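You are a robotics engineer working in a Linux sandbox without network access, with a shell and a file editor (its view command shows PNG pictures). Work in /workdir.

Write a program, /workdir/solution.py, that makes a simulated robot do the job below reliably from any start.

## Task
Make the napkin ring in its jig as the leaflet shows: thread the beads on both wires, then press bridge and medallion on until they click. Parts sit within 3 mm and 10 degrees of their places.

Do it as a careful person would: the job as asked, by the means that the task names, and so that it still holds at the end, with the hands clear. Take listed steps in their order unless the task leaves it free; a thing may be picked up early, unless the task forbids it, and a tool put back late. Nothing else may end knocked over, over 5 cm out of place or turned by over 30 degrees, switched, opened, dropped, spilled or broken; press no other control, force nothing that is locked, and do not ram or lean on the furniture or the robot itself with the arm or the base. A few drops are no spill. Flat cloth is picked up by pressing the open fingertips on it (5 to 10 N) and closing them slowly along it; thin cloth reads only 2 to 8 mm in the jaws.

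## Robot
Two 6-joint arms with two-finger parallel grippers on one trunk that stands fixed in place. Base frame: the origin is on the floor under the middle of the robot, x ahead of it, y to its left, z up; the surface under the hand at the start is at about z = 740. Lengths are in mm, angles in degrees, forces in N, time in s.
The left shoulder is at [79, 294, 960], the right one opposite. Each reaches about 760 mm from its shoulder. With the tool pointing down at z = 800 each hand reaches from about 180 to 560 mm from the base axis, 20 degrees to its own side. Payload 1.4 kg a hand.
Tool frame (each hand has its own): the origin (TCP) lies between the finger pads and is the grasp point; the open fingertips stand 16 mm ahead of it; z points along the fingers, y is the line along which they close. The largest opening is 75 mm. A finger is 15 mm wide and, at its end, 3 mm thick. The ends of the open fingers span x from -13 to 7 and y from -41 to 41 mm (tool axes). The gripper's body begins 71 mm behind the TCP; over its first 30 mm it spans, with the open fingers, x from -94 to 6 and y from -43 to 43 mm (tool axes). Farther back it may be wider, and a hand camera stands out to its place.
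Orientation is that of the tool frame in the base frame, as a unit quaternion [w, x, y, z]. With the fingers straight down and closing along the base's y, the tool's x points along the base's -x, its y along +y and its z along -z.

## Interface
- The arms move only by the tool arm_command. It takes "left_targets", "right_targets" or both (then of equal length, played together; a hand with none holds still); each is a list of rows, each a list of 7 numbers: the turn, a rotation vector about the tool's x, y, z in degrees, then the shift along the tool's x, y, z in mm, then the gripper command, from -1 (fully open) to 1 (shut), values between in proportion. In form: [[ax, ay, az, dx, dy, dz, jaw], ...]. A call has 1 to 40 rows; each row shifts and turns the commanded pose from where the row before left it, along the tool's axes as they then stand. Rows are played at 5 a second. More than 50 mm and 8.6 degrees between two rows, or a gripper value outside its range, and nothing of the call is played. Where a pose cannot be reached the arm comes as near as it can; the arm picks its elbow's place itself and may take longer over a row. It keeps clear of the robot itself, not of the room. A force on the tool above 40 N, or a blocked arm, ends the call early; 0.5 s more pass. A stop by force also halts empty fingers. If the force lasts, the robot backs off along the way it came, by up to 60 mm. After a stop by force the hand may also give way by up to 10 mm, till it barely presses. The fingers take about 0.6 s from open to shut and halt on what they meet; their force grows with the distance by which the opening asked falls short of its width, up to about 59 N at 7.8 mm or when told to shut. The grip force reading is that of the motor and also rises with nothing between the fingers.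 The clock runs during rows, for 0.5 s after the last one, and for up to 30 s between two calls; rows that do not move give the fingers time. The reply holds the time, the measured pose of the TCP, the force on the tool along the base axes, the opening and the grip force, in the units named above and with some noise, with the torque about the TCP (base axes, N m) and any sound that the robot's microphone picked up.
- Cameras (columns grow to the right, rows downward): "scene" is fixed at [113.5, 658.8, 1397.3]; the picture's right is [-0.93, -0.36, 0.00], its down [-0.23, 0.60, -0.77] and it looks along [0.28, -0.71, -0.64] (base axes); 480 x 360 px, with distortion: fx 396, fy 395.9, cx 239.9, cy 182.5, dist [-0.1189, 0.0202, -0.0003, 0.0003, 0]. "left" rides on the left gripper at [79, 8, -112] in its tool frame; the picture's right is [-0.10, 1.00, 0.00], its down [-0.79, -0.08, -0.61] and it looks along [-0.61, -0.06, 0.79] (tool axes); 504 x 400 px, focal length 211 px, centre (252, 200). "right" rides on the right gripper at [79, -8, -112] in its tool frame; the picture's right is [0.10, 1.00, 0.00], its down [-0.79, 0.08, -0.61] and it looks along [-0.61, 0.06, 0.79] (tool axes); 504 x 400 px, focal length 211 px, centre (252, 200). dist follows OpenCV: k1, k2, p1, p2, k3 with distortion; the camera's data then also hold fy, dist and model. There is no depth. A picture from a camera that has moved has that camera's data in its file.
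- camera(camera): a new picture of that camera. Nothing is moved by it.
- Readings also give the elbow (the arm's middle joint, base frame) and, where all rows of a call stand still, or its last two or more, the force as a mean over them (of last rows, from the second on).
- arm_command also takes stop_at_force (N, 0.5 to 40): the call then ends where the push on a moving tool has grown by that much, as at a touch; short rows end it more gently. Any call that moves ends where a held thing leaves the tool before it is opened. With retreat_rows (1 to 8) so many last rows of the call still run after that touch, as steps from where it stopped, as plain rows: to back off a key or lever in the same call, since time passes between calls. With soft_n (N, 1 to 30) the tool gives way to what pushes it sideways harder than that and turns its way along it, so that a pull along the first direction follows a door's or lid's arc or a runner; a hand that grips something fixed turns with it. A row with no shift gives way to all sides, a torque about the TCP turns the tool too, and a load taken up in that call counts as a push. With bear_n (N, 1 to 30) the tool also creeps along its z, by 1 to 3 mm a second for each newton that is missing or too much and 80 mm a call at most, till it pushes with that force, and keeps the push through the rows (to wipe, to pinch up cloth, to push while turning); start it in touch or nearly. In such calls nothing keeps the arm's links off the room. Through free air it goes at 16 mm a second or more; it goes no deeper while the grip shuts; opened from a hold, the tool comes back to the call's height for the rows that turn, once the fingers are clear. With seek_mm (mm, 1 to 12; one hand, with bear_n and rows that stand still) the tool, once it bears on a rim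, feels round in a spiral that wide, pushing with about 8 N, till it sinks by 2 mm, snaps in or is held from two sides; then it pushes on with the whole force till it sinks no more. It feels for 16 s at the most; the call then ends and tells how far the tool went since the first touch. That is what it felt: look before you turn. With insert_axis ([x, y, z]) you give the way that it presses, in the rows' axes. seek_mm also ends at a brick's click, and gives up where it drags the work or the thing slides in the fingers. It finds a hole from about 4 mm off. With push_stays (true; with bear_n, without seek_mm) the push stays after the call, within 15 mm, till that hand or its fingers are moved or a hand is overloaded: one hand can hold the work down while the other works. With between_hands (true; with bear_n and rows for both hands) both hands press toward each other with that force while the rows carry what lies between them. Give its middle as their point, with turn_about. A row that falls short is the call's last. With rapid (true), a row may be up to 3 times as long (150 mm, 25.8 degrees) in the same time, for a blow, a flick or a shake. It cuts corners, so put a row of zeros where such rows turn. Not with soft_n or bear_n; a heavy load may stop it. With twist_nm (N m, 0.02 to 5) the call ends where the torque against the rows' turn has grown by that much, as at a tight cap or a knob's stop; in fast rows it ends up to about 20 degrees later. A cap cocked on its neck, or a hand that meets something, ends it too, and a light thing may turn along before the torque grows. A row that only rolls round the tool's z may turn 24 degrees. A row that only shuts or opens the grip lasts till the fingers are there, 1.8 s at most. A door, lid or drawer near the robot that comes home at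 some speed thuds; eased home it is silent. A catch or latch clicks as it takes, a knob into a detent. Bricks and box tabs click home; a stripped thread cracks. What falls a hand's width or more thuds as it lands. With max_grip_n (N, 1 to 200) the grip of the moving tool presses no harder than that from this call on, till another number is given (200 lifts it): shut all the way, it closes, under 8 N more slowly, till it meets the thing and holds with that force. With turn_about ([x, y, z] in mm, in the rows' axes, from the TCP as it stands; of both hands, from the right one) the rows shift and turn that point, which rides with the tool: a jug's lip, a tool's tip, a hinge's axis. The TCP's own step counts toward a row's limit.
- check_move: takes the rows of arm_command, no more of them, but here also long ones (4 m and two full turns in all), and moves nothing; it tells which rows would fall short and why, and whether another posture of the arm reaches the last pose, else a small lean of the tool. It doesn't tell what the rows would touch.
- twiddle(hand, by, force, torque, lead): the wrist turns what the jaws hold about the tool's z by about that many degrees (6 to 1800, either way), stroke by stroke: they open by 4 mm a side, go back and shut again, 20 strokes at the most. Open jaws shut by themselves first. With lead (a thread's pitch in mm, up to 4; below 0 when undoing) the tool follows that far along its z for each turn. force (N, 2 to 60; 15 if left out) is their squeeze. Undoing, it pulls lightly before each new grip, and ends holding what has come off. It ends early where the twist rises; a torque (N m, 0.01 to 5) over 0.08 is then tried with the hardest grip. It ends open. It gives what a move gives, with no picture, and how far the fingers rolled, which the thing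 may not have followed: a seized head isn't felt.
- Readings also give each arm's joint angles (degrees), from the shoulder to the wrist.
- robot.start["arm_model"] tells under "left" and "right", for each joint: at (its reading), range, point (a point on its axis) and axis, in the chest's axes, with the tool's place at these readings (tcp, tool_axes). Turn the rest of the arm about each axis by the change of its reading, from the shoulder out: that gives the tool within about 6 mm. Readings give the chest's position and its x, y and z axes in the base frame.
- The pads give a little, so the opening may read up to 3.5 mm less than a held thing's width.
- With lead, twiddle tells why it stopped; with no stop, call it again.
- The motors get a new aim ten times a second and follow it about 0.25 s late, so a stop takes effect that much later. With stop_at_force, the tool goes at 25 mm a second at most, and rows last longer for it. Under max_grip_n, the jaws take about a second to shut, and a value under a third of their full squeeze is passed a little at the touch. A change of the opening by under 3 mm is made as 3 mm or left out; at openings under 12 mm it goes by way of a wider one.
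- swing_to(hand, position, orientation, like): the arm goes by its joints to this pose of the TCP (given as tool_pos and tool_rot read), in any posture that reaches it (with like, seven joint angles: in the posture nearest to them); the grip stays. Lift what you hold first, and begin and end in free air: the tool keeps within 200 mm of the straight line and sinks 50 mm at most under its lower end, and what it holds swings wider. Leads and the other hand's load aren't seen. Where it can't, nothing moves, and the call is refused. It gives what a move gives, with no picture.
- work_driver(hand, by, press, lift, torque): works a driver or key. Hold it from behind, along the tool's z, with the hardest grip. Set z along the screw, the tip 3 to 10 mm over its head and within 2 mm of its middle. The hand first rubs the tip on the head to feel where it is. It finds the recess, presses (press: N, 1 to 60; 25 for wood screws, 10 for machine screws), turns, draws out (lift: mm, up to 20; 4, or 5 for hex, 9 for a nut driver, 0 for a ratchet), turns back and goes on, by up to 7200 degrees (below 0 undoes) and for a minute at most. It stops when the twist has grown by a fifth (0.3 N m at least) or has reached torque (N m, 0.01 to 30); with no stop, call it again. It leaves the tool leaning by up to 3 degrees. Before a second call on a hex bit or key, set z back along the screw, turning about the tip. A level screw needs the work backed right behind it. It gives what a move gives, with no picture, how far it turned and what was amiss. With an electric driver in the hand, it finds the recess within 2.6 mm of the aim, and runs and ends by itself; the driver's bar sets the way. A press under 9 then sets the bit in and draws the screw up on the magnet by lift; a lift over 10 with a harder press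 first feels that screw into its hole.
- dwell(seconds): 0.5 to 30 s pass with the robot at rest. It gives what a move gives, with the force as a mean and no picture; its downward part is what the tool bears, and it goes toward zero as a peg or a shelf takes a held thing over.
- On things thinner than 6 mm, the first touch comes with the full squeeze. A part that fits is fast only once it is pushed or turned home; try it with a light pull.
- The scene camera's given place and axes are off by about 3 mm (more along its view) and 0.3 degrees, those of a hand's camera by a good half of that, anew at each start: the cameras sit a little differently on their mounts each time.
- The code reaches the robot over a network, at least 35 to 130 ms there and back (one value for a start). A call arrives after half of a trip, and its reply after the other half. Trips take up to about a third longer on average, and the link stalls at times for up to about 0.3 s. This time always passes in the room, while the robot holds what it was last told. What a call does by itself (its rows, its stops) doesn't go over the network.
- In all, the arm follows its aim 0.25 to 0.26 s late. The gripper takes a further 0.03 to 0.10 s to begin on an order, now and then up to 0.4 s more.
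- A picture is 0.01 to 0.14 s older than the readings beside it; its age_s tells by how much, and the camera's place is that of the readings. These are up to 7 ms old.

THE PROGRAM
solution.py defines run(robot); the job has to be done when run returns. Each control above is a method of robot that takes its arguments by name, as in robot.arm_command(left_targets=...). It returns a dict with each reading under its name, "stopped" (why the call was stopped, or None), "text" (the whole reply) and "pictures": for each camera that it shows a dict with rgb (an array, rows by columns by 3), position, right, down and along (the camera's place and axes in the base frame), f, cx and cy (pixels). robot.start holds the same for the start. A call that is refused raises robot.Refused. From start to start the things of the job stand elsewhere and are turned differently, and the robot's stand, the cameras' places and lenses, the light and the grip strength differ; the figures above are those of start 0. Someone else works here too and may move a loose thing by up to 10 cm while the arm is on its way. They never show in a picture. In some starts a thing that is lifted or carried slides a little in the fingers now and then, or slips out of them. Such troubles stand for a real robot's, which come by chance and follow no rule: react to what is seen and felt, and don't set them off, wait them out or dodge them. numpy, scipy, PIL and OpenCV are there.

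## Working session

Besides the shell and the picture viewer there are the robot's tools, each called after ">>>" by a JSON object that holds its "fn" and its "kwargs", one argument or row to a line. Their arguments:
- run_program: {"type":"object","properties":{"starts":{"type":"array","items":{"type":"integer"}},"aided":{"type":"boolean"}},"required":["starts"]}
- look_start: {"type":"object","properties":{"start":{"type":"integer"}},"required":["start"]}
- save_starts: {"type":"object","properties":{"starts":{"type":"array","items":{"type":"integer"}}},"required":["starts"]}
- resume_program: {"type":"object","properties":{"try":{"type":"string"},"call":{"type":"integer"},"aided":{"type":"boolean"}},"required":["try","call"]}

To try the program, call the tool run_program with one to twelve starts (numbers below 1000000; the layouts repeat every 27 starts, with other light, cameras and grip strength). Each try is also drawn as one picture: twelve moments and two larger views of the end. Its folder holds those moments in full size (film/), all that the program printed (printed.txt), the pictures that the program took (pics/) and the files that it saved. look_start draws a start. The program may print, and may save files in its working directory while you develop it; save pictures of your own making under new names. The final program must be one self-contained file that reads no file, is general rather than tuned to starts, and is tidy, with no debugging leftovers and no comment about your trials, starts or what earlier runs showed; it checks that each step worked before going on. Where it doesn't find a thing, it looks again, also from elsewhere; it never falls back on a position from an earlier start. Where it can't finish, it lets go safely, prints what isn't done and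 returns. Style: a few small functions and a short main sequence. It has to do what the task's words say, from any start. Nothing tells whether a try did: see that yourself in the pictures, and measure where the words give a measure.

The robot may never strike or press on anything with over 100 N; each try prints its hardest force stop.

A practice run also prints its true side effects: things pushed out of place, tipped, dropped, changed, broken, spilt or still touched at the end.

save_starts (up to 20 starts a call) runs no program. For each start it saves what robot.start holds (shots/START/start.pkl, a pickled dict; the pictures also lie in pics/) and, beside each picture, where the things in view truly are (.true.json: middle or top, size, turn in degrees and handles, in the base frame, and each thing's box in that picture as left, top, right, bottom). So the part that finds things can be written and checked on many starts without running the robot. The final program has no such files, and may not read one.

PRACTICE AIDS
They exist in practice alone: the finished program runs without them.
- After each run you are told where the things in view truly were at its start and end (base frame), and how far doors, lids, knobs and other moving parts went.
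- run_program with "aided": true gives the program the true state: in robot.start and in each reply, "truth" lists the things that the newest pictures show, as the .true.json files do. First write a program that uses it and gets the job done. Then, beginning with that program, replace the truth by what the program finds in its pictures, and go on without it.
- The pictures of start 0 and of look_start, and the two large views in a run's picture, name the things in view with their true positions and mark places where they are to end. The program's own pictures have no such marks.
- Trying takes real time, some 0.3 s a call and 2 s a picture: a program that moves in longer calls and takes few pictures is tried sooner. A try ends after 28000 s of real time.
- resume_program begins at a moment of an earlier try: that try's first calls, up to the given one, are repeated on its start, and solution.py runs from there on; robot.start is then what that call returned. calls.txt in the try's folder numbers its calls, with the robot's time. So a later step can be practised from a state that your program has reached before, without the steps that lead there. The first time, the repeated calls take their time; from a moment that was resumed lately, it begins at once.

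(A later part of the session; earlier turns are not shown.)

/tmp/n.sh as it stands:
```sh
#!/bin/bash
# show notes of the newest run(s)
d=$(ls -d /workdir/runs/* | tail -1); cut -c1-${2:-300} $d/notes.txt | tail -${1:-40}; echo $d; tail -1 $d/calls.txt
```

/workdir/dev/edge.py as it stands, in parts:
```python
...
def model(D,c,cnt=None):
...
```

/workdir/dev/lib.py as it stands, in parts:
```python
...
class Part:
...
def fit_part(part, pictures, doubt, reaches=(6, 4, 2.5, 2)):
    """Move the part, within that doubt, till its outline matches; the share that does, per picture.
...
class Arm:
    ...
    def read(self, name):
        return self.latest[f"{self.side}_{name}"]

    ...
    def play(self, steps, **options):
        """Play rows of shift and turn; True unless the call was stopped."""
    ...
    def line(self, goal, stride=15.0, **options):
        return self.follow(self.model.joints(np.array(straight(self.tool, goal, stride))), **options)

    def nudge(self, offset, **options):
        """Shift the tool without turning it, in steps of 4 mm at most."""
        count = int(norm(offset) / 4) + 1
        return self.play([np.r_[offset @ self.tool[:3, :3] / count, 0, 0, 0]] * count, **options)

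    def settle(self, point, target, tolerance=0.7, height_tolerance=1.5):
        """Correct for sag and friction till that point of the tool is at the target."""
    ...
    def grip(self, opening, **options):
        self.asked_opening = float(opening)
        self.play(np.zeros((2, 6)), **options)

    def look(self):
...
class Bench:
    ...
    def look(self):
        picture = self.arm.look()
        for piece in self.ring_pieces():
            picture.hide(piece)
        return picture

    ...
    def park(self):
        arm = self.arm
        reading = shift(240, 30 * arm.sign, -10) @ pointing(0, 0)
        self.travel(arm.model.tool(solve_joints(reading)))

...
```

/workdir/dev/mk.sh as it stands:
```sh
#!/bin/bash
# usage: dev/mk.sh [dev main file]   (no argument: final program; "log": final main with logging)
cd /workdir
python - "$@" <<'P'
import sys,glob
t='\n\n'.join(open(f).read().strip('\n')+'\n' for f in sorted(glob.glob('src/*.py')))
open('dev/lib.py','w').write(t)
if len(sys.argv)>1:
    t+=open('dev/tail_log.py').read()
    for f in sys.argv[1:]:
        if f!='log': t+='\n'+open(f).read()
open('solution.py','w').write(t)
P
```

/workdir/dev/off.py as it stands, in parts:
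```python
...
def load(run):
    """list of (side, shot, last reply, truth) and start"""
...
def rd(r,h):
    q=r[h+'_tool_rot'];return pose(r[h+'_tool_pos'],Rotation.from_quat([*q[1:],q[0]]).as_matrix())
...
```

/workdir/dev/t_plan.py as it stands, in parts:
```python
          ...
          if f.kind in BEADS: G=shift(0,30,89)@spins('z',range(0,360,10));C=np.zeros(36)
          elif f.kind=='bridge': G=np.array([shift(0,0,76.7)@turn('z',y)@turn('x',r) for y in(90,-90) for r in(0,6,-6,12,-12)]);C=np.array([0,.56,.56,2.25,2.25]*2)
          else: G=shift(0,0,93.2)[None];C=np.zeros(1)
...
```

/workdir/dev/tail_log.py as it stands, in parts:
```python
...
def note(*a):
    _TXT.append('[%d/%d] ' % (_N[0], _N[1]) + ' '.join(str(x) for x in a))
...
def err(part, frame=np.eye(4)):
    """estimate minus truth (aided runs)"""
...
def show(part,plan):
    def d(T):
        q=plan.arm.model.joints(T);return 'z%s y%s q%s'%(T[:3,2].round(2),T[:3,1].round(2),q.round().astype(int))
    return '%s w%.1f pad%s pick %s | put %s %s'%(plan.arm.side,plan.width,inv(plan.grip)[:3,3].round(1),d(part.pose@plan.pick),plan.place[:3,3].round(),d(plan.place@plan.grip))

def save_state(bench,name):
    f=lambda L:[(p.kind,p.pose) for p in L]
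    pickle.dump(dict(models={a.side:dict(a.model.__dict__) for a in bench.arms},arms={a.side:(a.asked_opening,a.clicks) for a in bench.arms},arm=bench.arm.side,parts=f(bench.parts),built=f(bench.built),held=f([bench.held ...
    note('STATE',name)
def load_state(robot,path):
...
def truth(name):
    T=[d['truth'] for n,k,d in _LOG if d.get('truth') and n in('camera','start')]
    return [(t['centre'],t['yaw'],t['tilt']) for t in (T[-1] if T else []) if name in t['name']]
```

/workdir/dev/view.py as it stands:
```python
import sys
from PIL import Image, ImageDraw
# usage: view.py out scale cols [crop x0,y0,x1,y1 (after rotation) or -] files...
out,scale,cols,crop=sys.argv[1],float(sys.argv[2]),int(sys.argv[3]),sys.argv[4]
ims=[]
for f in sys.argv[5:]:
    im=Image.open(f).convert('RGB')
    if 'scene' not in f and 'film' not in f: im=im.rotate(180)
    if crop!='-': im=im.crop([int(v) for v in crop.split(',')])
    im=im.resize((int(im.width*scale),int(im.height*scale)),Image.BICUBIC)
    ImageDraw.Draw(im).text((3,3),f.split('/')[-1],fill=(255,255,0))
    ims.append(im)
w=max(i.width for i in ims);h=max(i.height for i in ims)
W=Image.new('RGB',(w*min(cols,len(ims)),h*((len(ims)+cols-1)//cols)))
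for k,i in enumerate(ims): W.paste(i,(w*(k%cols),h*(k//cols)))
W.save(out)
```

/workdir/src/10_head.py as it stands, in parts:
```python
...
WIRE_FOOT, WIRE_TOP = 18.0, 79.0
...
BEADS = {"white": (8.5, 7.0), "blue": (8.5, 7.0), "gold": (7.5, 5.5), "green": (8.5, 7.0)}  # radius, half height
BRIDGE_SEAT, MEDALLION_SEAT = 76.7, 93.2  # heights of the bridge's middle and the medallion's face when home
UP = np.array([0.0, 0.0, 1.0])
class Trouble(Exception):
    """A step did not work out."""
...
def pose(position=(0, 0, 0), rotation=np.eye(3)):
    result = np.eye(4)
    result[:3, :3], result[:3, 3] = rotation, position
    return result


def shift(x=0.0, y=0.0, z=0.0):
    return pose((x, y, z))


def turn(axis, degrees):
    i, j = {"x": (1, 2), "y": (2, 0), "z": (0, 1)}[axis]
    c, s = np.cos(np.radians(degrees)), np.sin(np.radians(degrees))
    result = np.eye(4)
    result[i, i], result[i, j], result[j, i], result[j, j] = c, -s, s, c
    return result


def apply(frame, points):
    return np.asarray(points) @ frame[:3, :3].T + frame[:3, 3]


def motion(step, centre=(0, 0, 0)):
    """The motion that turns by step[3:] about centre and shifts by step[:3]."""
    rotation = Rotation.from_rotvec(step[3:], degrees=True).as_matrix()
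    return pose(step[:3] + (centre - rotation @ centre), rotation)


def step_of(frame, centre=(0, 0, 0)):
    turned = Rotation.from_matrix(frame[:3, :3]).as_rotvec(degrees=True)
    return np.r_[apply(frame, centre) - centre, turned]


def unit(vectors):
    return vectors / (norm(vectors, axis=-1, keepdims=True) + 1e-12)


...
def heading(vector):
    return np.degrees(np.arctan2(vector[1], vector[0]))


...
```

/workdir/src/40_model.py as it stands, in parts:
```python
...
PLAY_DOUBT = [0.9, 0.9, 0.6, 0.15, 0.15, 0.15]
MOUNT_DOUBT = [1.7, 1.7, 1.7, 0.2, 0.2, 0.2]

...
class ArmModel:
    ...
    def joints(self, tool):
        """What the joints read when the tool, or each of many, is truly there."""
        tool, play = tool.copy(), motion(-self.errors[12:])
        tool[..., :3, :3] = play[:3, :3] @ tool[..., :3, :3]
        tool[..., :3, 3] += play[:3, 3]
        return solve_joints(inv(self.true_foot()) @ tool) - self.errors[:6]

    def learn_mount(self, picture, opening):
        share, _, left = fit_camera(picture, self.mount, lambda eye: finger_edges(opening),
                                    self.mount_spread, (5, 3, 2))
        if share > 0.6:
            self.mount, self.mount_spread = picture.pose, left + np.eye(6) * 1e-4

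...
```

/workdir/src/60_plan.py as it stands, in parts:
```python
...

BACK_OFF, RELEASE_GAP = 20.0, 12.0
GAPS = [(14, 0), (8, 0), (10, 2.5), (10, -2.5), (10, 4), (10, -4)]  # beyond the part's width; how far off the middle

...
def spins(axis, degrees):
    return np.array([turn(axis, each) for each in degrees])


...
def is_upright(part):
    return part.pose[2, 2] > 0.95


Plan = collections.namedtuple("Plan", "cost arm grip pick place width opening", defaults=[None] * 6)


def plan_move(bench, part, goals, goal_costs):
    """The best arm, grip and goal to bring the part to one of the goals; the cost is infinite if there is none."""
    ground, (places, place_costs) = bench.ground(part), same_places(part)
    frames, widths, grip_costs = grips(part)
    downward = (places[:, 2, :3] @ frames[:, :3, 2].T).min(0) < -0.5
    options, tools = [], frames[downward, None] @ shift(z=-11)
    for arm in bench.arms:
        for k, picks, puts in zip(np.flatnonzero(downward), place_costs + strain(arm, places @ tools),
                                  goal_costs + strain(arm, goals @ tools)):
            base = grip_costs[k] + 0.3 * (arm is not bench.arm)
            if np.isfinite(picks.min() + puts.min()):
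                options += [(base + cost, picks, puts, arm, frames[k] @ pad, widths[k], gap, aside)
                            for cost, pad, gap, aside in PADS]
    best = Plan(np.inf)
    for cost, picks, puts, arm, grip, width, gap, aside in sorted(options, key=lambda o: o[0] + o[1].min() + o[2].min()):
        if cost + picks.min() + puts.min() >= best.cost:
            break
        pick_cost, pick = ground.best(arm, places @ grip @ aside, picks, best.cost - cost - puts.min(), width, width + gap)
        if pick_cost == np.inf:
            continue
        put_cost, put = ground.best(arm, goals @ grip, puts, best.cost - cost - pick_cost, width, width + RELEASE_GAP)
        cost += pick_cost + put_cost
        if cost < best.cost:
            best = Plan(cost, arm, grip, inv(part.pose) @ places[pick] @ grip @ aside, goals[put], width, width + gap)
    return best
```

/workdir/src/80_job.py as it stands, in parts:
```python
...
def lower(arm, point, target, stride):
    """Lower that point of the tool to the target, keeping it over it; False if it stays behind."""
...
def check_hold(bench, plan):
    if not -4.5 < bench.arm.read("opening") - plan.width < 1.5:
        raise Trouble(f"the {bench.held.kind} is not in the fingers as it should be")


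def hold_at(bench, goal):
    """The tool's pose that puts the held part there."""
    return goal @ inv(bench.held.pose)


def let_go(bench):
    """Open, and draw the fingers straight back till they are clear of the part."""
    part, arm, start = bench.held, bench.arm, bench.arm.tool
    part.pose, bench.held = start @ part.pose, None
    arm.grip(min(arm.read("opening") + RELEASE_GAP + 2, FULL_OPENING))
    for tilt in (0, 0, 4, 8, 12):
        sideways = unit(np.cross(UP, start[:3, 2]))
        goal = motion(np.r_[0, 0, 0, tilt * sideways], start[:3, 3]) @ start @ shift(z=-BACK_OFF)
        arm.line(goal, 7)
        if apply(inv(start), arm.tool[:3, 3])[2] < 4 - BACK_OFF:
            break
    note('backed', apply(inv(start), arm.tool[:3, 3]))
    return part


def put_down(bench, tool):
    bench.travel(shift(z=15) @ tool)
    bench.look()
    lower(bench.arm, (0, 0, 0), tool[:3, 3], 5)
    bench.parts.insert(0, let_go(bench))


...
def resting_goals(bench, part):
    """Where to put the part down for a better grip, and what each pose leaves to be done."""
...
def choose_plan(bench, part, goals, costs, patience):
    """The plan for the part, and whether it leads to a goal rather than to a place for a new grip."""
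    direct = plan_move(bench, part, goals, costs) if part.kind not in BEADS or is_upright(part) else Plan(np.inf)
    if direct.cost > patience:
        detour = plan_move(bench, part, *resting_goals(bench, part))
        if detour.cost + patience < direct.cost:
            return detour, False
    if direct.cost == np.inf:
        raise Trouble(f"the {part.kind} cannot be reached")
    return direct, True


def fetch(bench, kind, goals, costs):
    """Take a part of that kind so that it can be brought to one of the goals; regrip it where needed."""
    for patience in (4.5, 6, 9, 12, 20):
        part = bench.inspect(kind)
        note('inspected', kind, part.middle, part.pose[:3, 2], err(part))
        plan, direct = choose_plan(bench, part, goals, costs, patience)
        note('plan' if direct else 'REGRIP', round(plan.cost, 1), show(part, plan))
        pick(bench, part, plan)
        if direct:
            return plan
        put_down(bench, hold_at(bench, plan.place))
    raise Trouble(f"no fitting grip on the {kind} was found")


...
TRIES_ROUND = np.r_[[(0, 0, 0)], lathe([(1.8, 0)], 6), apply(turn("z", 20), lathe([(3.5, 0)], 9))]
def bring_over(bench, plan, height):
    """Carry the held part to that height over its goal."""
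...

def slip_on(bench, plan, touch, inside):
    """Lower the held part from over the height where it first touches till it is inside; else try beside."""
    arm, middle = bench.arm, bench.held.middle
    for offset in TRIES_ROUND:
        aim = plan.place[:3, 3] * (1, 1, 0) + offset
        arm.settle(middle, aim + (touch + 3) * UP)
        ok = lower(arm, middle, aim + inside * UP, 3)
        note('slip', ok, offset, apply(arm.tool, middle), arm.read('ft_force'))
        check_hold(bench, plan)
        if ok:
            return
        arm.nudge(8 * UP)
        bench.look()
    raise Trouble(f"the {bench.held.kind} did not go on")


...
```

```bash
cd /workdir
python - <<'E'
import pickle,sys,numpy as np
sys.path.insert(0,'dev')
from off import *
L=pickle.load(open('runs/016_start1/log.pkl','rb'))
for i,(n,k,d) in enumerate(L):
    if 44<=i<=68:
        if n=='camera': print(i,'cam',[(t['name'][-6:],t['centre'],t['tilt']) for t in d['truth'] if 'bridge' in t['name'] or 'frame' in t['name']]);continue
        T=rd(d,'left');r=np.array(k['left_targets']).sum(0)
        print(i,'cmd',(T[:3,:3]@r[3:6]).round(1),r[:3].round(1),'pos',d['left_tool_pos'],'z',T[:3,2].round(2),'F',d['left_ft_force'],d['left_opening'],d['left_joint angles'][4],[l[:90] for l in d['text'].split('\n') if 'reach' in l])
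E
ls runs/016_start1/pics/*left.png | sed -n 7,12p; python dev/view.py v/a.png 1.6 3 130,100,440,400 $(ls runs/016_start1/pics/*_left.png | sed -n 10,12p)
```

```text
44 cmd [-0.2 -0.7 -4.3] [-0.5  0.7 -0.3] pos [500.0, 46.2, 848.5] z [ 0.98 -0.15 -0.15] F [-0.9, 0.7, 1.6] 15.0 -72.6 []
45 cmd [-0.1 -0.3 -3. ] [0. 0. 0.] pos [500.9, 46.3, 846.0] z [ 0.98 -0.15 -0.15] F [1.2, 0.0, -1.5] 15.0 -72.9 []
46 cmd [-0.6 -0.4 -3. ] [0. 0. 0.] pos [499.5, 45.8, 843.2] z [ 0.98 -0.15 -0.16] F [-0.4, 0.7, 0.4] 15.0 -73.0 []
47 cmd [ 0.3 -0.1 -2.4] [0. 0. 0.] pos [500.0, 45.1, 842.0] z [ 0.98 -0.15 -0.15] F [-1.4, 0.6, 1.8] 15.0 -73.5 []
48 cmd [-0.2  0.4 -1.3] [0. 0. 0.] pos [500.1, 45.8, 842.2] z [ 0.98 -0.14 -0.15] F [0.6, -0.1, 2.1] 15.0 -74.0 []
49 cmd [-0.3 -0.  -1.6] [0. 0. 0.] pos [500.1, 45.8, 841.8] z [ 0.98 -0.14 -0.14] F [-1.7, 0.6, 1.2] 15.0 -74.7 []
50 cmd [-0.6  0.  -0.1] [0. 0. 0.] pos [502.5, 45.3, 835.4] z [ 0.99 -0.14 -0.08] F [0.8, 0.8, 6.3] 15.0 -81.5 []
51 cmd [-4.1  1.  -0.4] [0. 0. 0.] pos [500.1, 45.6, 832.0] z [ 0.99 -0.13 -0.03] F [-0.2, 2.0, 11.6] 15.0 -87.4 []
52 cmd [-2.5  1.2 -0.2] [0. 0. 0.] pos [497.3, 45.8, 828.6] z [ 0.99 -0.13  0.01] F [-1.2, 2.5, 16.7] 15.0 -92.7 []
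53 cmd [-0.4  1.6  0. ] [0. 0. 0.] pos [496.1, 47.9, 824.7] z [ 0.99 -0.13  0.  ] F [-1.6, 1.1, 23.1] 15.0 -92.8 []
54 cam [('bridge', [528.0, 50.0, 820.0], 2), (' frame', [527.0, 50.0, 784.0], 3)]
55 cmd [1.  0.4 7. ] [0. 0. 0.] pos [496.5, 48.3, 827.4] z [ 0.99 -0.14  0.  ] F [1.5, -0.5, 12.3] 15.0 -92.6 []
56 cmd [0.9 0.1 5.1] [0. 0. 0.] pos [498.9, 48.1, 828.7] z [ 0.99 -0.14 -0.01] F [0.7, -1.3, 9.7] 15.0 -91.0 []
57 cmd [-0.7  0.1  4.2] [0. 0. 0.] pos [498.7, 47.6, 829.2] z [ 0.99 -0.14 -0.02] F [3.4, -2.2, 8.3] 15.0 -89.6 []
58 cmd [-0.4  0.4  4. ] [0. 0. 0.] pos [498.9, 47.5, 830.1] z [ 0.99 -0.15 -0.03] F [5.2, -1.9, 7.0] 15.0 -88.6 []
59 cmd [-0.4  0.4  3.5] [0. 0. 0.] pos [498.3, 48.1, 831.0] z [ 0.99 -0.15 -0.04] F [6.4, -2.0, 5.4] 15.0 -87.8 []
60 cmd [ 0.2 -0.1  3. ] [0. 0. 0.] pos [499.0, 48.3, 831.9] z [ 0.99 -0.15 -0.05] F [7.0, -2.7, 4.8] 15.0 -86.8 []
61 cmd [-0.2 -0.3  2.4] [0. 0. 0.] pos [499.5, 47.6, 832.8] z [ 0.99 -0.15 -0.06] F [7.4, -0.2, 3.6] 15.0 -85.8 []
62 cmd [-0.5  0.2  1.8] [0. 0. 0.] pos [499.3, 47.8, 833.2] z [ 0.99 -0.15 -0.06] F [8.1, -2.0, 3.1] 15.0 -85.4 []
63 cmd [0. 0. 0.] [0. 0. 0.] pos [497.0, 48.8, 826.7] z [ 0.99 -0.15 -0.08] F [-0.6, 0.5, 6.5] 29.2 -84.4 []
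64 cmd [-17.2   2.9   8.6] [-1.2 -0.1  0.5] pos [480.0, 51.0, 828.0] z [ 0.98 -0.16 -0.08] F [1.3, -0.6, 3.5] 29.2 -87.0 []
65 cam [('bridge', [513.0, 50.0, 820.0], 10), (' frame', [519.0, 50.0, 785.0], 10)]
66 cmd [-399.5   74.8  136.7] [ 63.   59.7 -84.4] pos [300.7, 327.8, 951.6] z [-0.04  0.03 -1.  ] F [1.2, 0.4, -0.1] 28.9 71.1 []
runs/016_start1/pics/311_left.png
runs/016_start1/pics/314_left.png
runs/016_start1/pics/320_left.png
runs/016_start1/pics/325_left.png
runs/016_start1/pics/336_left.png
runs/016_start1/pics/348_left.pngTraceback (most recent call last):
  File "<stdin>", line 8, in <module>
KeyError: 'left_targets'
```

View /workdir/v/a.png

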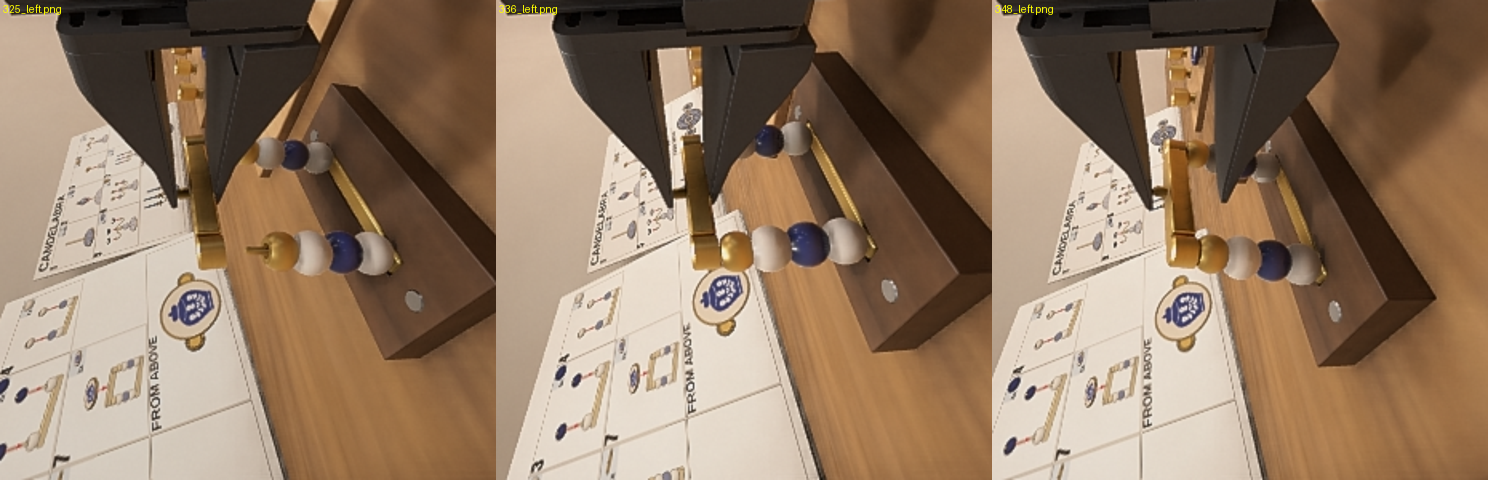

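```bash
cd /workdir
python - <<'E'
s=open('src/10_head.py').read()
s=s.replace("76.7, 93.2","77.0, 94.5")
open('src/10_head.py','w').write(s)
s=open('src/60_plan.py').read()
s=s.replace("BACK_OFF, RELEASE_GAP = 20.0, 12.0\n","BACK_OFF = 20.0\n")
s=s.replace("def plan_move(bench, part, goals, goal_costs):","def plan_move(bench, part, goals, goal_costs, release_gap):")
s=s.replace("width, width + RELEASE_GAP)","width, width + release_gap)")
s=s.replace('"cost arm grip pick place width opening", defaults=[None] * 6','"cost arm grip pick place width opening release", defaults=[None] * 7')
s=s.replace("goals[put], width, width + gap)","goals[put], width, width + gap,\n                        width + release_gap)")
open('src/60_plan.py','w').write(s)
s=open('src/40_model.py').read()
s=s.replace("    def learn_mount(",'''    def doubt_more(self):
        """A load bends the arm in ways that the joints do not show."""
        self.spread[12:, 12:] += np.diag(np.square(BEND_DOUBT))

    def learn_mount(''')
s=s.replace("MOUNT_DOUBT = ","BEND_DOUBT = [2.0, 2.0, 3.0, 0.8, 0.8, 0.5]\nMOUNT_DOUBT = ")
open('src/40_model.py','w').write(s)
s=open('src/80_job.py').read()
a=s.index("def let_go(");b=s.index("def put_down")
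s=s[:a]+'''def let_go(bench, opening):
    """Open, and draw the fingers straight back till they are clear of the part."""
    part, arm, start = bench.held, bench.arm, bench.arm.tool
    part.pose, bench.held = start @ part.pose, None
    arm.grip(opening)
    note('opened', apply(inv(start), arm.tool[:3, 3]))
    arm.settle((0, 0, 0), start[:3, 3], 3, 3)
    for tilt in (0, 0, 4, 8, 12):
        sideways = unit(np.cross(UP, start[:3, 2]))
        arm.line(motion(np.r_[0, 0, 0, tilt * sideways], start[:3, 3]) @ start @ shift(z=-BACK_OFF), 7)
        if apply(inv(start), arm.tool[:3, 3])[2] < 4 - BACK_OFF:
            break
    note('backed', apply(inv(start), arm.tool[:3, 3]))
    return part


'''+s[b:]
s=s.replace("def put_down(bench, tool):","def put_down(bench, tool, opening):").replace("bench.parts.insert(0, let_go(bench))","bench.parts.insert(0, let_go(bench, opening))")
s=s.replace("put_down(bench, hold_at(bench, plan.place))","put_down(bench, hold_at(bench, plan.place), plan.release)")
s=s.replace("""    direct = plan_move(bench, part, goals, costs) if part.kind not in BEADS or is_upright(part) else Plan(np.inf)
""","""    direct = Plan(np.inf)
    if part.kind not in BEADS or is_upright(part):
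        direct = plan_move(bench, part, goals, costs, 26 if part.kind == "bridge" else 14)
""").replace("*resting_goals(bench, part))","*resting_goals(bench, part), 12)")
a=s.index("def slip_on(")
s=s[:a]+'''def slip_on(bench, plan, touch, depth):
    """Lower the held part past the height where a miss would stop it; after a miss try beside."""
    arm, middle = bench.arm, bench.held.middle
    for count, offset in enumerate(TRIES_ROUND):
        aim = plan.place[:3, 3] * (1, 1, 0) + offset + touch * UP
        arm.settle(middle, aim + 3 * UP)
        inside = lower(arm, middle, aim - depth * UP, 3)
        note('slip', inside, offset, apply(arm.tool, middle), arm.read('ft_force'))
        check_hold(bench, plan)
        if not inside:
            arm.model.doubt_more()
            bench.look()
            note('  look', round(arm.model.share, 2), apply(arm.tool, middle), err(bench.held, arm.tool))
        if inside or apply(arm.tool, middle)[2] < touch - max(2.8 - 0.2 * count, 1.8):
            return
        arm.nudge(12 * UP)
        arm.model.doubt_more()
        bench.look()
    raise Trouble(f"the {bench.held.kind} did not go on")


def thread_bead(bench, colour, y):
    half = BEADS[colour][1]
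    seat = WIRE_FOOT + half + sum(2 * BEADS[bead.kind][1] for bead in bench.built if bead.middle[1] == y)
    goals = shift(0, y, WIRE_TOP + half) @ spins("z", range(0, 360, 10))
    plan = fetch(bench, colour, goals, np.zeros(len(goals)))
    bring_over(bench, plan, 3)
    slip_on(bench, plan, WIRE_TOP + half, half + 3)
    lower(bench.arm, bench.held.middle, np.array([0, y, seat + 8]), 25)
    bead = let_go(bench, plan.release)
    bead.pose = shift(0, y, seat)
    picture = bench.arm.look()
    note('seat', fit_part(Part(colour, shift(0, y, seat)), [picture], [1, 1, 1, .01, .01, .01], (3, 2)), err(bead))
    bench.built.append(bead)


def press(bench, plan, force):
    """Press the held part down with that force, undoing what the arm gives way sideways and in its wrist."""
    arm, middle = bench.arm, bench.held.middle
    tool, goal = arm.tool, hold_at(bench, plan.place)
    goal[2, 3] += apply(tool, middle)[2] - plan.place[2, 3]
    step = step_of(inv(tool) @ goal)
    if norm(apply(tool, middle)[:2] - plan.place[:2, 3]) > 9 and force > 5:
        raise Trouble("the ring leans")
    arm.play([step / 10] * 10, bear_n=force, insert_axis=[float(v) for v in -UP @ tool[:3, :3]])
    note('press', force, apply(arm.tool, middle), step_of(goal @ inv(arm.tool))[3:], arm.read('ft_force'), arm.read('opening'), arm.joints[3].round())


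def press_on(bench, kind, goals, costs, rise):
    """Put the part on, from that much over its seat, and press harder and harder till it clicks."""
    plan = fetch(bench, kind, goals, costs)
    arm, clicks = bench.arm, bench.arm.clicks
    bring_over(bench, plan, rise + 3)
    save_state(bench, kind + '_over')
    slip_on(bench, plan, plan.place[2, 3] + rise, rise)
    force = 2
    while arm.clicks == clicks and force < 24:
        force += 3
        press(bench, plan, force)
    for less in (force / 2, 1, 1):
        press(bench, plan, max(less, 1))
    if arm.clicks == clicks:
        raise Trouble(f"the {kind} did not click")
    arm.model.doubt_more()
    bench.look()
    note('home', apply(arm.tool, bench.held.middle), err(bench.held, arm.tool), truth('frame'))
    part = let_go(bench, plan.release)
    part.pose = pose(plan.place[:3, 3]) @ turn("z", heading(plan.place[:, 0]))
    bench.built.append(part)
    bench.look()
    note('after', err(part), truth('frame'))


def fit_bridge_on(bench):
    rolls = np.array([0, 4, -4, 8, -8])
    goals = np.concatenate([shift(z=BRIDGE_SEAT) @ turn("z", yaw) @ spins("x", rolls) for yaw in (90, -90)])
    press_on(bench, "bridge", goals, np.tile((rolls / 6) ** 2, 2), 7.0)


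def fit_medallion_on(bench):
    press_on(bench, "medallion", shift(z=MEDALLION_SEAT)[None], np.zeros(1), 5.5)
'''
open('src/80_job.py','w').write(s)
s=open('dev/t_plan.py').read()
s=s.replace("(0,6,-6,12,-12)","(0,4,-4,8,-8)").replace("[0,.56,.56,2.25,2.25]","[0,.44,.44,1.8,1.8]").replace("76.7","77").replace("93.2","94.5")
open('dev/t_plan.py','w').write(s)
E
cat > dev/x3.py <<'E'
def main(robot):
    bench=load_state(robot,'012_start1/beads')
    fit_bridge_on(bench)
    save_state(bench,'bridge')
    fit_medallion_on(bench)
    bench.park()
E
dev/mk.sh dev/x3.py;  python dev/t_plan.py bridge 2>&1 | sed 's/pick z.*| put//; s/ y\[.*\] q/ q/; s/pad.*\]  \[/[/' | cut -c1-120
```

```text
0 bridge [-66 -65   6] 0s c3.4  g14 right w15.5 [0. 0. 77.] z[1. 0. -0.07] q[59 67 98 -67 58 -83]
1 bridge [-100   83    6] 1s c8.3  g8 left w9.0 [0. 0. 77.] z[0.99 -0.09 -0.14] q[-43 59 118 -77 -38 83]
2 bridge [97 -9  6] 1s c1.2 REGRIP g14 right w15.5 [-170. 30. 7.] z[0.41 0.41 -0.82] q[43 31 128 -14 -1 -2]
2 bridge [-170   30    6] 0s c2.8  g14 left w15.5 [0. 0. 77.] z[0.99 -0.09 -0.07] q[-53 69 93 -66 -48 85]
3 bridge [-153  -29    6] 0s c2.9  g14 right w15.5 [0. 0. 77.] z[0.99 0.09 -0.07] q[61 71 88 -61 56 -84]
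4 bridge [-130   86    6] 1s c0.9 REGRIP g14 left w15.5 [-170. 140. 7.] z[-0.08 0.02 -1. ] q[-13 31 122 31 0 2]
4 bridge [-170  140    6] 0s c4.9  g14 left w15.5 [0. 0. 77.] z[0.99 0.09 -0.14] q[-46 56 128 -81 -51 81]
5 bridge [-186  130    6] 0s c4.1  g14 left w15.5 [0. 0. 77.] z[1. -0. -0.07] q[-59 67 98 -67 -58 83]
6 bridge [101  64   6] 1s c7.3 REGRIP g8 left w9.0 [-170. 30. 7.] z[0.3 -0.17 -0.94] q[-30 24 131 4 0 0]
6 bridge [-170   30    6] 0s c4.2  g14 left w15.5 [0. 0. 77.] z[0.99 0.09 -0.14] q[-41 58 119 -75 -46 82]
7 bridge [ 140 -149    6] 1s c4.7 REGRIP g14 right w15.5 [-170. 30. 7.] z[0.38 0.66 -0.64] q[61 42 120 -31 1 1]
7 bridge [-170   30    6] 0s c4.4  g14 right w15.5 [0. 0. 77.] z[0.98 -0.17 -0.07] q[59 66 100 -64 69 100]
8 bridge [ 111 -202    6] 1s c4.8  g14 right w15.5 [0. 0. 77.] z[0.9 0.42 -0.13] q[53 59 117 -78 28 -83]
9 bridge [88 54  6] 1s c2.2 REGRIP g14 right w15.5 [-110. -10. 7.] z[0.41 0.41 -0.82] q[37 28 133 -16 -4 -6]
9 bridge [-110  -10    6] 0s c3.3  g14 left w15.5 [0. 0. 77.] z[0.99 -0.09 -0.07] q[-58 66 102 -71 -53 84]
10 bridge [71 18  6] 1s c1.6 REGRIP g14 left w15.5 [-170. 30. 7.] z[0.24 -0.24 -0.94] q[-42 25 131 4 1 2]
10 bridge [-170   30    6] 0s c3.8  g14 right w15.5 [0. 0. 77.] z[1. 0. -0.07] q[59 67 98 -67 58 -83]
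11 bridge [  16 -121   16] 0s c3.9  g14 right w15.5 [0. 0. 77.] z[0.99 0.09 -0.07] q[54 63 114 -80 49 -85]
12 bridge [-165   79    6] 0s c3.3  g14 left w15.5 [0. 0. 77.] z[0.94 0.34 -0.07] q[-39 64 107 -74 -59 -95]
13 bridge [-119 -185    5] 0s c1.9  g14 right w9.0 [0. 0. 77.] z[0. 0.34 -0.94] q[29 49 69 52 -17 -59]
14 bridge [-104 -130    6] 1s c6.8  g14 right w9.0 [0. 0. 77.] z[0.99 0.09 -0.07] q[58 66 104 -74 52 -84]
15 bridge [-171  121    6] 0s c4.2  g14 left w15.5 [0. 0. 77.] z[0.99 -0. -0.14] q[-50 57 122 -77 -50 80]
16 bridge [  -3 -176   16] 0s c3.0  g14 right w15.5 [0. 0. 77.] z[0.98 0.17 -0.07] q[52 67 98 -70 42 -86]
17 bridge [-121 -174    6] 0s c2.9  g14 right w15.5 [0. 0. 77.] z[0.99 0.09 -0.07] q[61 71 88 -61 56 -84]
18 bridge [-153  118    6] 0s c2.8  g14 left w15.5 [0. 0. 77.] z[1. -0. -0.07] q[-59 67 98 -67 -58 83]
19 bridge [ 116 -134    6] 1s c6.2  g14 right w15.5 [0. 0. 77.] z[0.76 0.64 -0.11] q[42 60 115 -79 2 -85]
20 bridge [   4 -115   16] 0s c3.8  g14 right w15.5 [0. 0. 77.] z[0.99 0.09 -0.07] q[54 63 114 -80 49 -85]
21 bridge [ 78 -66   6] 1s c5.5  g14 right w15.5 [0. 0. 77.] z[0.94 -0.34 -0.07] q[54 60 117 -74 73 101]
22 bridge [-190   53    6] 0s c3.6  g14 left w15.5 [0. 0. 77.] z[1. 0. -0.07] q[-56 64 106 -73 -56 -96]
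23 bridge [-129  141    6] 2s c8.7 REGRIP g10 right w15.5 [-110. -10. 7.] z[0.24 0.24 -0.94] q[38 34 115 11 -2 -6]
23 bridge [-110  -10    6] 0s c3.3  g14 left w15.5 [0. 0. 77.] z[0.99 -0.09 -0.07] q[-58 66 102 -71 -53 84]
24 bridge [-141 -171    6] 1s c5.3  g14 right w15.5 [0. 0. 77.] z[0.99 -0.09 -0.14] q[46 56 128 -81 51 -81]
25 bridge [-150    3    6] 0s c3.0  g14 right w15.5 [0. 0. 77.] z[0.99 0.09 -0.07] q[53 69 93 -66 48 -85]
26 bridge [ -72 -175   16] 1s c3.9 REGRIP g14 right w9.0 [-170. -150. 7.] z[-0.08 -0.02 -1. ] q[28 38 110 37 -1 13]
26 bridge [-170 -150    6] 0s c3.4  g14 right w15.5 [0. 0. 77.] z[1. 0. -0.07] q[55 63 110 -77 55 -84]
```

>>> {"fn": "resume_program", "kwargs": {
  "try": "012_start1",
  "call": 241,
  "aided": true
}}

```text
start 1: the program ran to its end; ended at 527 s after 121 calls; force stops 0; side effects: none; picture: runs/017_start1/film.png
truly, at the start (base frame, mm): white bead middle [572.0, -111.0, 757.0], turned -135.0 degrees; white bead middle [586.0, 157.0, 757.0], turned -117.0 degrees; blue bead middle [516.0, -99.0, 757.0], turned 65.0 degrees; blue bead middle [445.0, 34.0, 747.0], turned 141.0 degrees; white bead middle [430.0, 81.0, 747.0], turned -119.0 degrees; white bead middle [600.0, 106.0, 747.0], turned 70.0 degrees; gold bead middle [349.0, -94.0, 745.0], turned -163.0 degrees; gold bead middle [608.0, -97.0, 755.0], turned 108.0 degrees; brass bridge middle [425.0, 136.0, 746.0], turned -176.0 degrees; jar medallion middle [351.0, -35.0, 746.0], turned -167.0 degrees; brass ring frame middle [525.0, 50.0, 785.0], turned -90.0 degrees; green bead middle [477.0, 176.0, 757.0], turned 180.0 degrees; drip pan middle [598.0, -315.0, 758.0], turned 180.0 degrees; green bead middle [573.0, 224.0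, 757.0], turned 180.0 degrees
truly, at the end (base frame, mm): white bead middle [525.0, 79.0, 793.0], turned -95.0 degrees; white bead middle [525.0, 19.0, 793.0], turned -135.0 degrees; blue bead middle [525.0, 19.0, 779.0], turned 82.0 degrees; blue bead middle [525.0, 79.0, 779.0], turned 156.0 degrees; white bead middle [525.0, 79.0, 765.0], turned -108.0 degrees; white bead middle [525.0, 19.0, 765.0], turned 71.0 degrees; gold bead middle [525.0, 19.0, 805.0], turned -160.0 degrees; gold bead middle [525.0, 79.0, 805.0], turned 127.0 degrees; brass bridge middle [525.0, 50.0, 820.0], turned 90.0 degrees; jar medallion middle [525.0, 50.0, 828.0], turned -91.0 degrees; green bead middle [477.0, 176.0, 757.0], turned 180.0 degrees; green bead middle [573.0, 224.0, 757.0], turned 180.0 degrees; drip pan middle [598.0, -315.0, 758.0], turned 180.0 degrees; drip pan middle [598.0, -400.0, 758.0], turned 180.0 degrees; small roof middle [620.0, 403.0, 762.0], turned -95.0 degrees; drip pan middle [598.0, -485.0, 758.0], turned 180.0 degrees
```

```bash
/tmp/n.sh 60 190
```

```text
[4/6] inspected bridge [-100.24   82.82    6.35] [-0.08  1.    0.01] ERR [-0.5 -0.2  0.4] tilt 90 yaw -176
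[4/6] REGRIP 3.5 left w9.0 pad[-16.3   0.   14.3] pick z[ 0.16  0.02 -0.99] y[-0.08  1.    0.01] q[-27  39 104  26  -8 -29] | put [-110.   40.    7.] z[ 0.15 -0.09 -0.98] y[0.5  0.87 0.  ] q
[6/9] pregrasp 0.61 [ 0.14 -0.32 -0.  ] ERR [-0.3 -0.5  0.4] tilt 90 yaw -176
[14/18] grasp [-0.27  0.12  0.52] 9.2 [0.4, -0.3, 1.1]
[21/26] opened [-0.3  -0.93  0.15]
[22/27] backed [  0.41  -0.22 -18.72]
[25/32] inspected bridge [-109.17   40.27    6.4 ] [ 0.51  0.86 -0.01] ERR [ 0.4 -0.2  0.4] tilt 90 yaw 150
[25/32] plan 4.4 right w15.5 pad[-3.5  3.2 12. ] pick z[ 0.05  0.12 -0.99] y[-0.51 -0.85 -0.13] q[ 51  62  61  49  -4 -98] | put [ 0.  0. 77.] z[1. 0. 0.] y[ 0.  0. -1.] q[ 54  74  87 -71  5
[28/36] pregrasp 0.81 [ 0.29 -0.38 -0.01] ERR [ 0.6 -0.5  0.4] tilt 90 yaw 150
[34/43] grasp [0.12 0.11 0.26] 15.0 [-0.4, 0.4, 2.8]
[36/46] over 0.58 ERR [-1.5 -0.5 -0.8] tilt 5 yaw 89
[37/47] STATE bridge_over
[43/53] slip True [0. 0. 0.] [ 0.3   0.51 77.52] [-0.1, -1.8, 3.3]
[44/54] press 5 [ 0.78  1.19 75.47] [-1.71  1.86  0.  ] [0.5, 0.1, 4.6] 15.0 -74.0
[45/55] press 8 [ 0.11  0.86 73.69] [-1.48  2.08 -0.  ] [-0.8, -2.7, 10.0] 15.0 -75.0
[46/56] arm_command STOP None ['heard: snap']
[46/56] press 11 [ 0.45  0.78 71.46] [-1.13  1.3   0.01] [0.4, 0.0, 11.0] 15.0 -73.0
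[47/57] press 5.5 [ 1.3   0.62 72.27] [-0.43 -0.39 -0.09] [0.6, -0.7, 8.9] 15.0 -70.0
[48/58] press 1 [ 0.4   0.16 73.61] [ 0.15 -1.18 -0.54] [2.4, 1.4, 6.2] 15.0 -69.0
[49/59] press 1 [-0.52  0.2  73.97] [ 0.55 -0.56 -0.26] [-0.4, -1.7, 7.4] 15.0 -70.0
[49/60] home [-0.74  0.4  73.99] ERR [-2.7  0.4 -3. ] tilt 2 yaw 90 [([526.0, 50.0, 785.0], -90.0, 2)]
[50/61] opened [ 1.72 10.8  -1.51]
[54/65] backed [ -0.9   -2.22 -19.54]
[54/66] after ERR [0. 0. 0.] tilt 0 yaw 90 [([525.0, 50.0, 785.0], -90.0, 0)]
[54/66] STATE bridge
[57/71] inspected medallion [-174.27  -84.96   12.04] [-0. -0.  1.] ERR [-0.3  0.   0. ] tilt 0 yaw -167
[57/71] plan 0.9 left w56.0 pad[-2.3  0.   8. ] pick z[ 0.03 -0.5  -0.87] y[1.   0.06 0.  ] q[-47  38 108   6  17  37] | put [ 0.  0. 94.] z[ 0.49 -0.09 -0.87] y[0.17 0.98 0.  ] q[-32  42  8
[60/75] pregrasp 0.68 [ 0.11 -0.21 -0.01] ERR [-0.2 -0.2  0. ] tilt 0 yaw -167
[65/81] grasp [-0.39  0.99  0.5 ] 54.4 [-0.1, 1.1, 1.3]
[67/84] over 0.89 ERR [-1.3  0.  -0.3] tilt 1 yaw -92
[68/85] STATE medallion_over
[73/90] slip False [0. 0. 0.] [ 6.13 -2.19 99.15] [-1.2, 1.8, 6.5]
[73/91]   look 0.87 [  7.66  -0.65 100.32] ERR [-1.   0.3 -0.7] tilt 4 yaw -90
[83/102] slip True [1.8 0.  0. ] [ 2.29 -0.02 94.24] [-0.2, -0.3, 2.8]
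[84/103] press 5 [ 5.48  0.04 93.16] [-0.27  1.07 -0.26] [-2.9, 1.3, 5.9] 54.1 25.0
[85/104] press 8 [ 4.86 -1.26 92.32] [0.28 1.38 0.  ] [-0.4, -0.2, 9.9] 54.1 24.0
[86/105] press 11 [ 4.63 -1.48 91.43] [0.36 1.26 0.14] [0.1, 0.3, 11.9] 54.1 24.0
[87/106] press 14 [ 4.77 -1.17 90.82] [ 0.42  1.37 -0.08] [1.3, 1.2, 15.0] 54.4 24.0
[88/107] press 17 [ 4.06 -1.32 89.68] [ 0.24  0.87 -0.03] [-1.6, 1.9, 16.7] 54.4 24.0
[89/108] press 20 [ 3.54 -0.91 89.04] [ 0.2   1.13 -0.26] [-2.1, 2.7, 19.5] 54.4 24.0
[90/109] press 23 [ 3.65 -0.47 87.23] [-0.02  1.15 -0.32] [-1.4, 2.7, 22.2] 54.4 24.0
[91/110] press 26 [ 3.68  0.26 84.41] [ 0.22  1.24 -0.26] [-0.8, 2.6, 25.2] 54.4 23.0
[92/111] arm_command STOP None ['heard: snap']
[92/111] press 13.0 [-2.19 -1.04 89.19] [ 0.01 -1.28  0.12] [1.4, 1.1, 13.5] 54.4 27.0
[93/112] press 1 [-1.91 -0.87 91.61] [ 0.15 -1.29  0.03] [4.0, 0.6, 2.0] 54.4 28.0
[94/113] press 1 [-3.24 -0.38 92.  ] [ 0.11 -0.55 -0.08] [4.8, -1.8, 3.9] 54.4 26.0
[94/114] home [ 0.41  0.13 94.04] ERR [-0.6  0.1  0. ] tilt 1 yaw -91 [([525.0, 50.0, 785.0], -90.0, 1)]
[95/115] opened [ 9.53  1.76 -3.84]
[99/119] backed [ 10.98   0.25 -16.76]
[99/120] after ERR [0.  0.  0.5] tilt 0 yaw -91 [([525.0, 50.0, 785.0], -90.0, 0)]
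/workdir/runs/017_start1
362 526.7 s arm_command
```

```bash
cd /workdir; ls runs/017_start1/pics/*left.png | tail -5; python dev/view.py v/a.png 1.7 3 110,120,400,400 $(ls runs/017_start1/pics/*_left.png | tail -5); python - <<'E'
import pickle,sys,numpy as np
sys.path.insert(0,'dev')
from off import *
L=pickle.load(open('runs/017_start1/log.pkl','rb'))
for i,(n,k,d) in enumerate(L):
    if 84<=i<=104:
        if n=='camera': print(i,'cam',[(t['name'][-6:],t['centre'],t['tilt']) for t in d['truth'] if 'medal' in t['name'] or 'frame' in t['name'] or 'bridge' in t['name']]);continue
        T=rd(d,'left');r=np.array(k['left_targets']).sum(0)
        print(i,'cmd',(T[:3,:3]@r[3:6]).round(1),'pos',d['left_tool_pos'],'F',d['left_ft_force'],d['left_opening'])
E
```

```text
runs/017_start1/pics/368_left.png
runs/017_start1/pics/376_left.png
runs/017_start1/pics/378_left.png
runs/017_start1/pics/400_left.png
runs/017_start1/pics/406_left.png
84 cam [('bridge', [525.0, 50.0, 820.0], 0), ('allion', [524.0, 48.0, 845.0], 1), (' frame', [525.0, 50.0, 785.0], 0)]
85 cmd [ 2.2  2.  -7.5] pos [519.0, 41.6, 855.0] F [-4.5, 2.1, 0.1] 54.1
86 cmd [ 0.8 -0.   0.8] pos [520.2, 41.4, 856.3] F [-1.4, 1.8, 0.1] 54.1
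87 cmd [ 0.2  0.1 -3. ] pos [521.5, 41.2, 853.5] F [-0.3, 0.8, 0.0] 54.1
88 cmd [-0.6  0.2 -3.1] pos [523.5, 40.9, 853.3] F [3.2, -2.2, 2.4] 54.1
89 cmd [-1.9  0.4 -3.2] pos [525.4, 40.6, 853.0] F [2.6, -0.9, 4.6] 54.1
90 cmd [-3.1  0.6 -3.3] pos [525.7, 39.5, 852.5] F [-1.2, 1.8, 6.5] 54.1
91 cam [('bridge', [531.0, 50.0, 820.0], 5), ('allion', [534.0, 49.0, 835.0], 4), (' frame', [528.0, 50.0, 785.0], 5)]
92 cmd [-0.2 -0.3 12. ] pos [514.9, 42.7, 854.4] F [2.0, -1.9, -1.0] 54.1
93 cam [('bridge', [525.0, 50.0, 820.0], 0), ('allion', [521.0, 52.0, 835.0], 1), (' frame', [525.0, 50.0, 785.0], 0)]
94 cmd [ 4.6 -1.7  2.1] pos [519.5, 41.3, 858.0] F [-2.9, 1.4, 0.1] 54.1
95 cmd [ 1.4 -0.7 -0.8] pos [522.1, 40.4, 857.8] F [-2.9, 1.6, -0.1] 54.1
96 cmd [-0.6 -0.  -0.8] pos [520.8, 40.9, 856.6] F [0.5, -0.3, 0.7] 54.1
97 cmd [ 0.4 -0.4  0.2] pos [520.8, 40.9, 856.5] F [0.4, 0.0, 0.6] 54.1
98 cmd [ 0.4 -0.4  0.3] pos [521.9, 40.3, 857.0] F [-1.5, 0.8, 0.6] 54.1
99 cmd [-0.2  0.1 -3. ] pos [521.2, 40.6, 854.2] F [0.4, -0.5, 0.0] 54.1
100 cmd [ 0.2 -0.1 -3. ] pos [521.8, 40.3, 852.0] F [-0.7, 0.5, 1.6] 54.1
101 cmd [-0.1  0.1 -3. ] pos [522.3, 41.1, 849.4] F [-0.9, 0.8, 1.9] 54.1
102 cmd [-0.5 -0.5 -1.6] pos [521.7, 40.3, 848.1] F [-0.2, -0.3, 2.8] 54.1
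103 cmd [-2.2  0.1 -0.1] pos [524.8, 40.4, 847.1] F [-2.9, 1.3, 5.9] 54.1
104 cmd [-5.4  0.1 -0.3] pos [524.1, 39.2, 846.3] F [-0.4, -0.2, 9.9] 54.1
```

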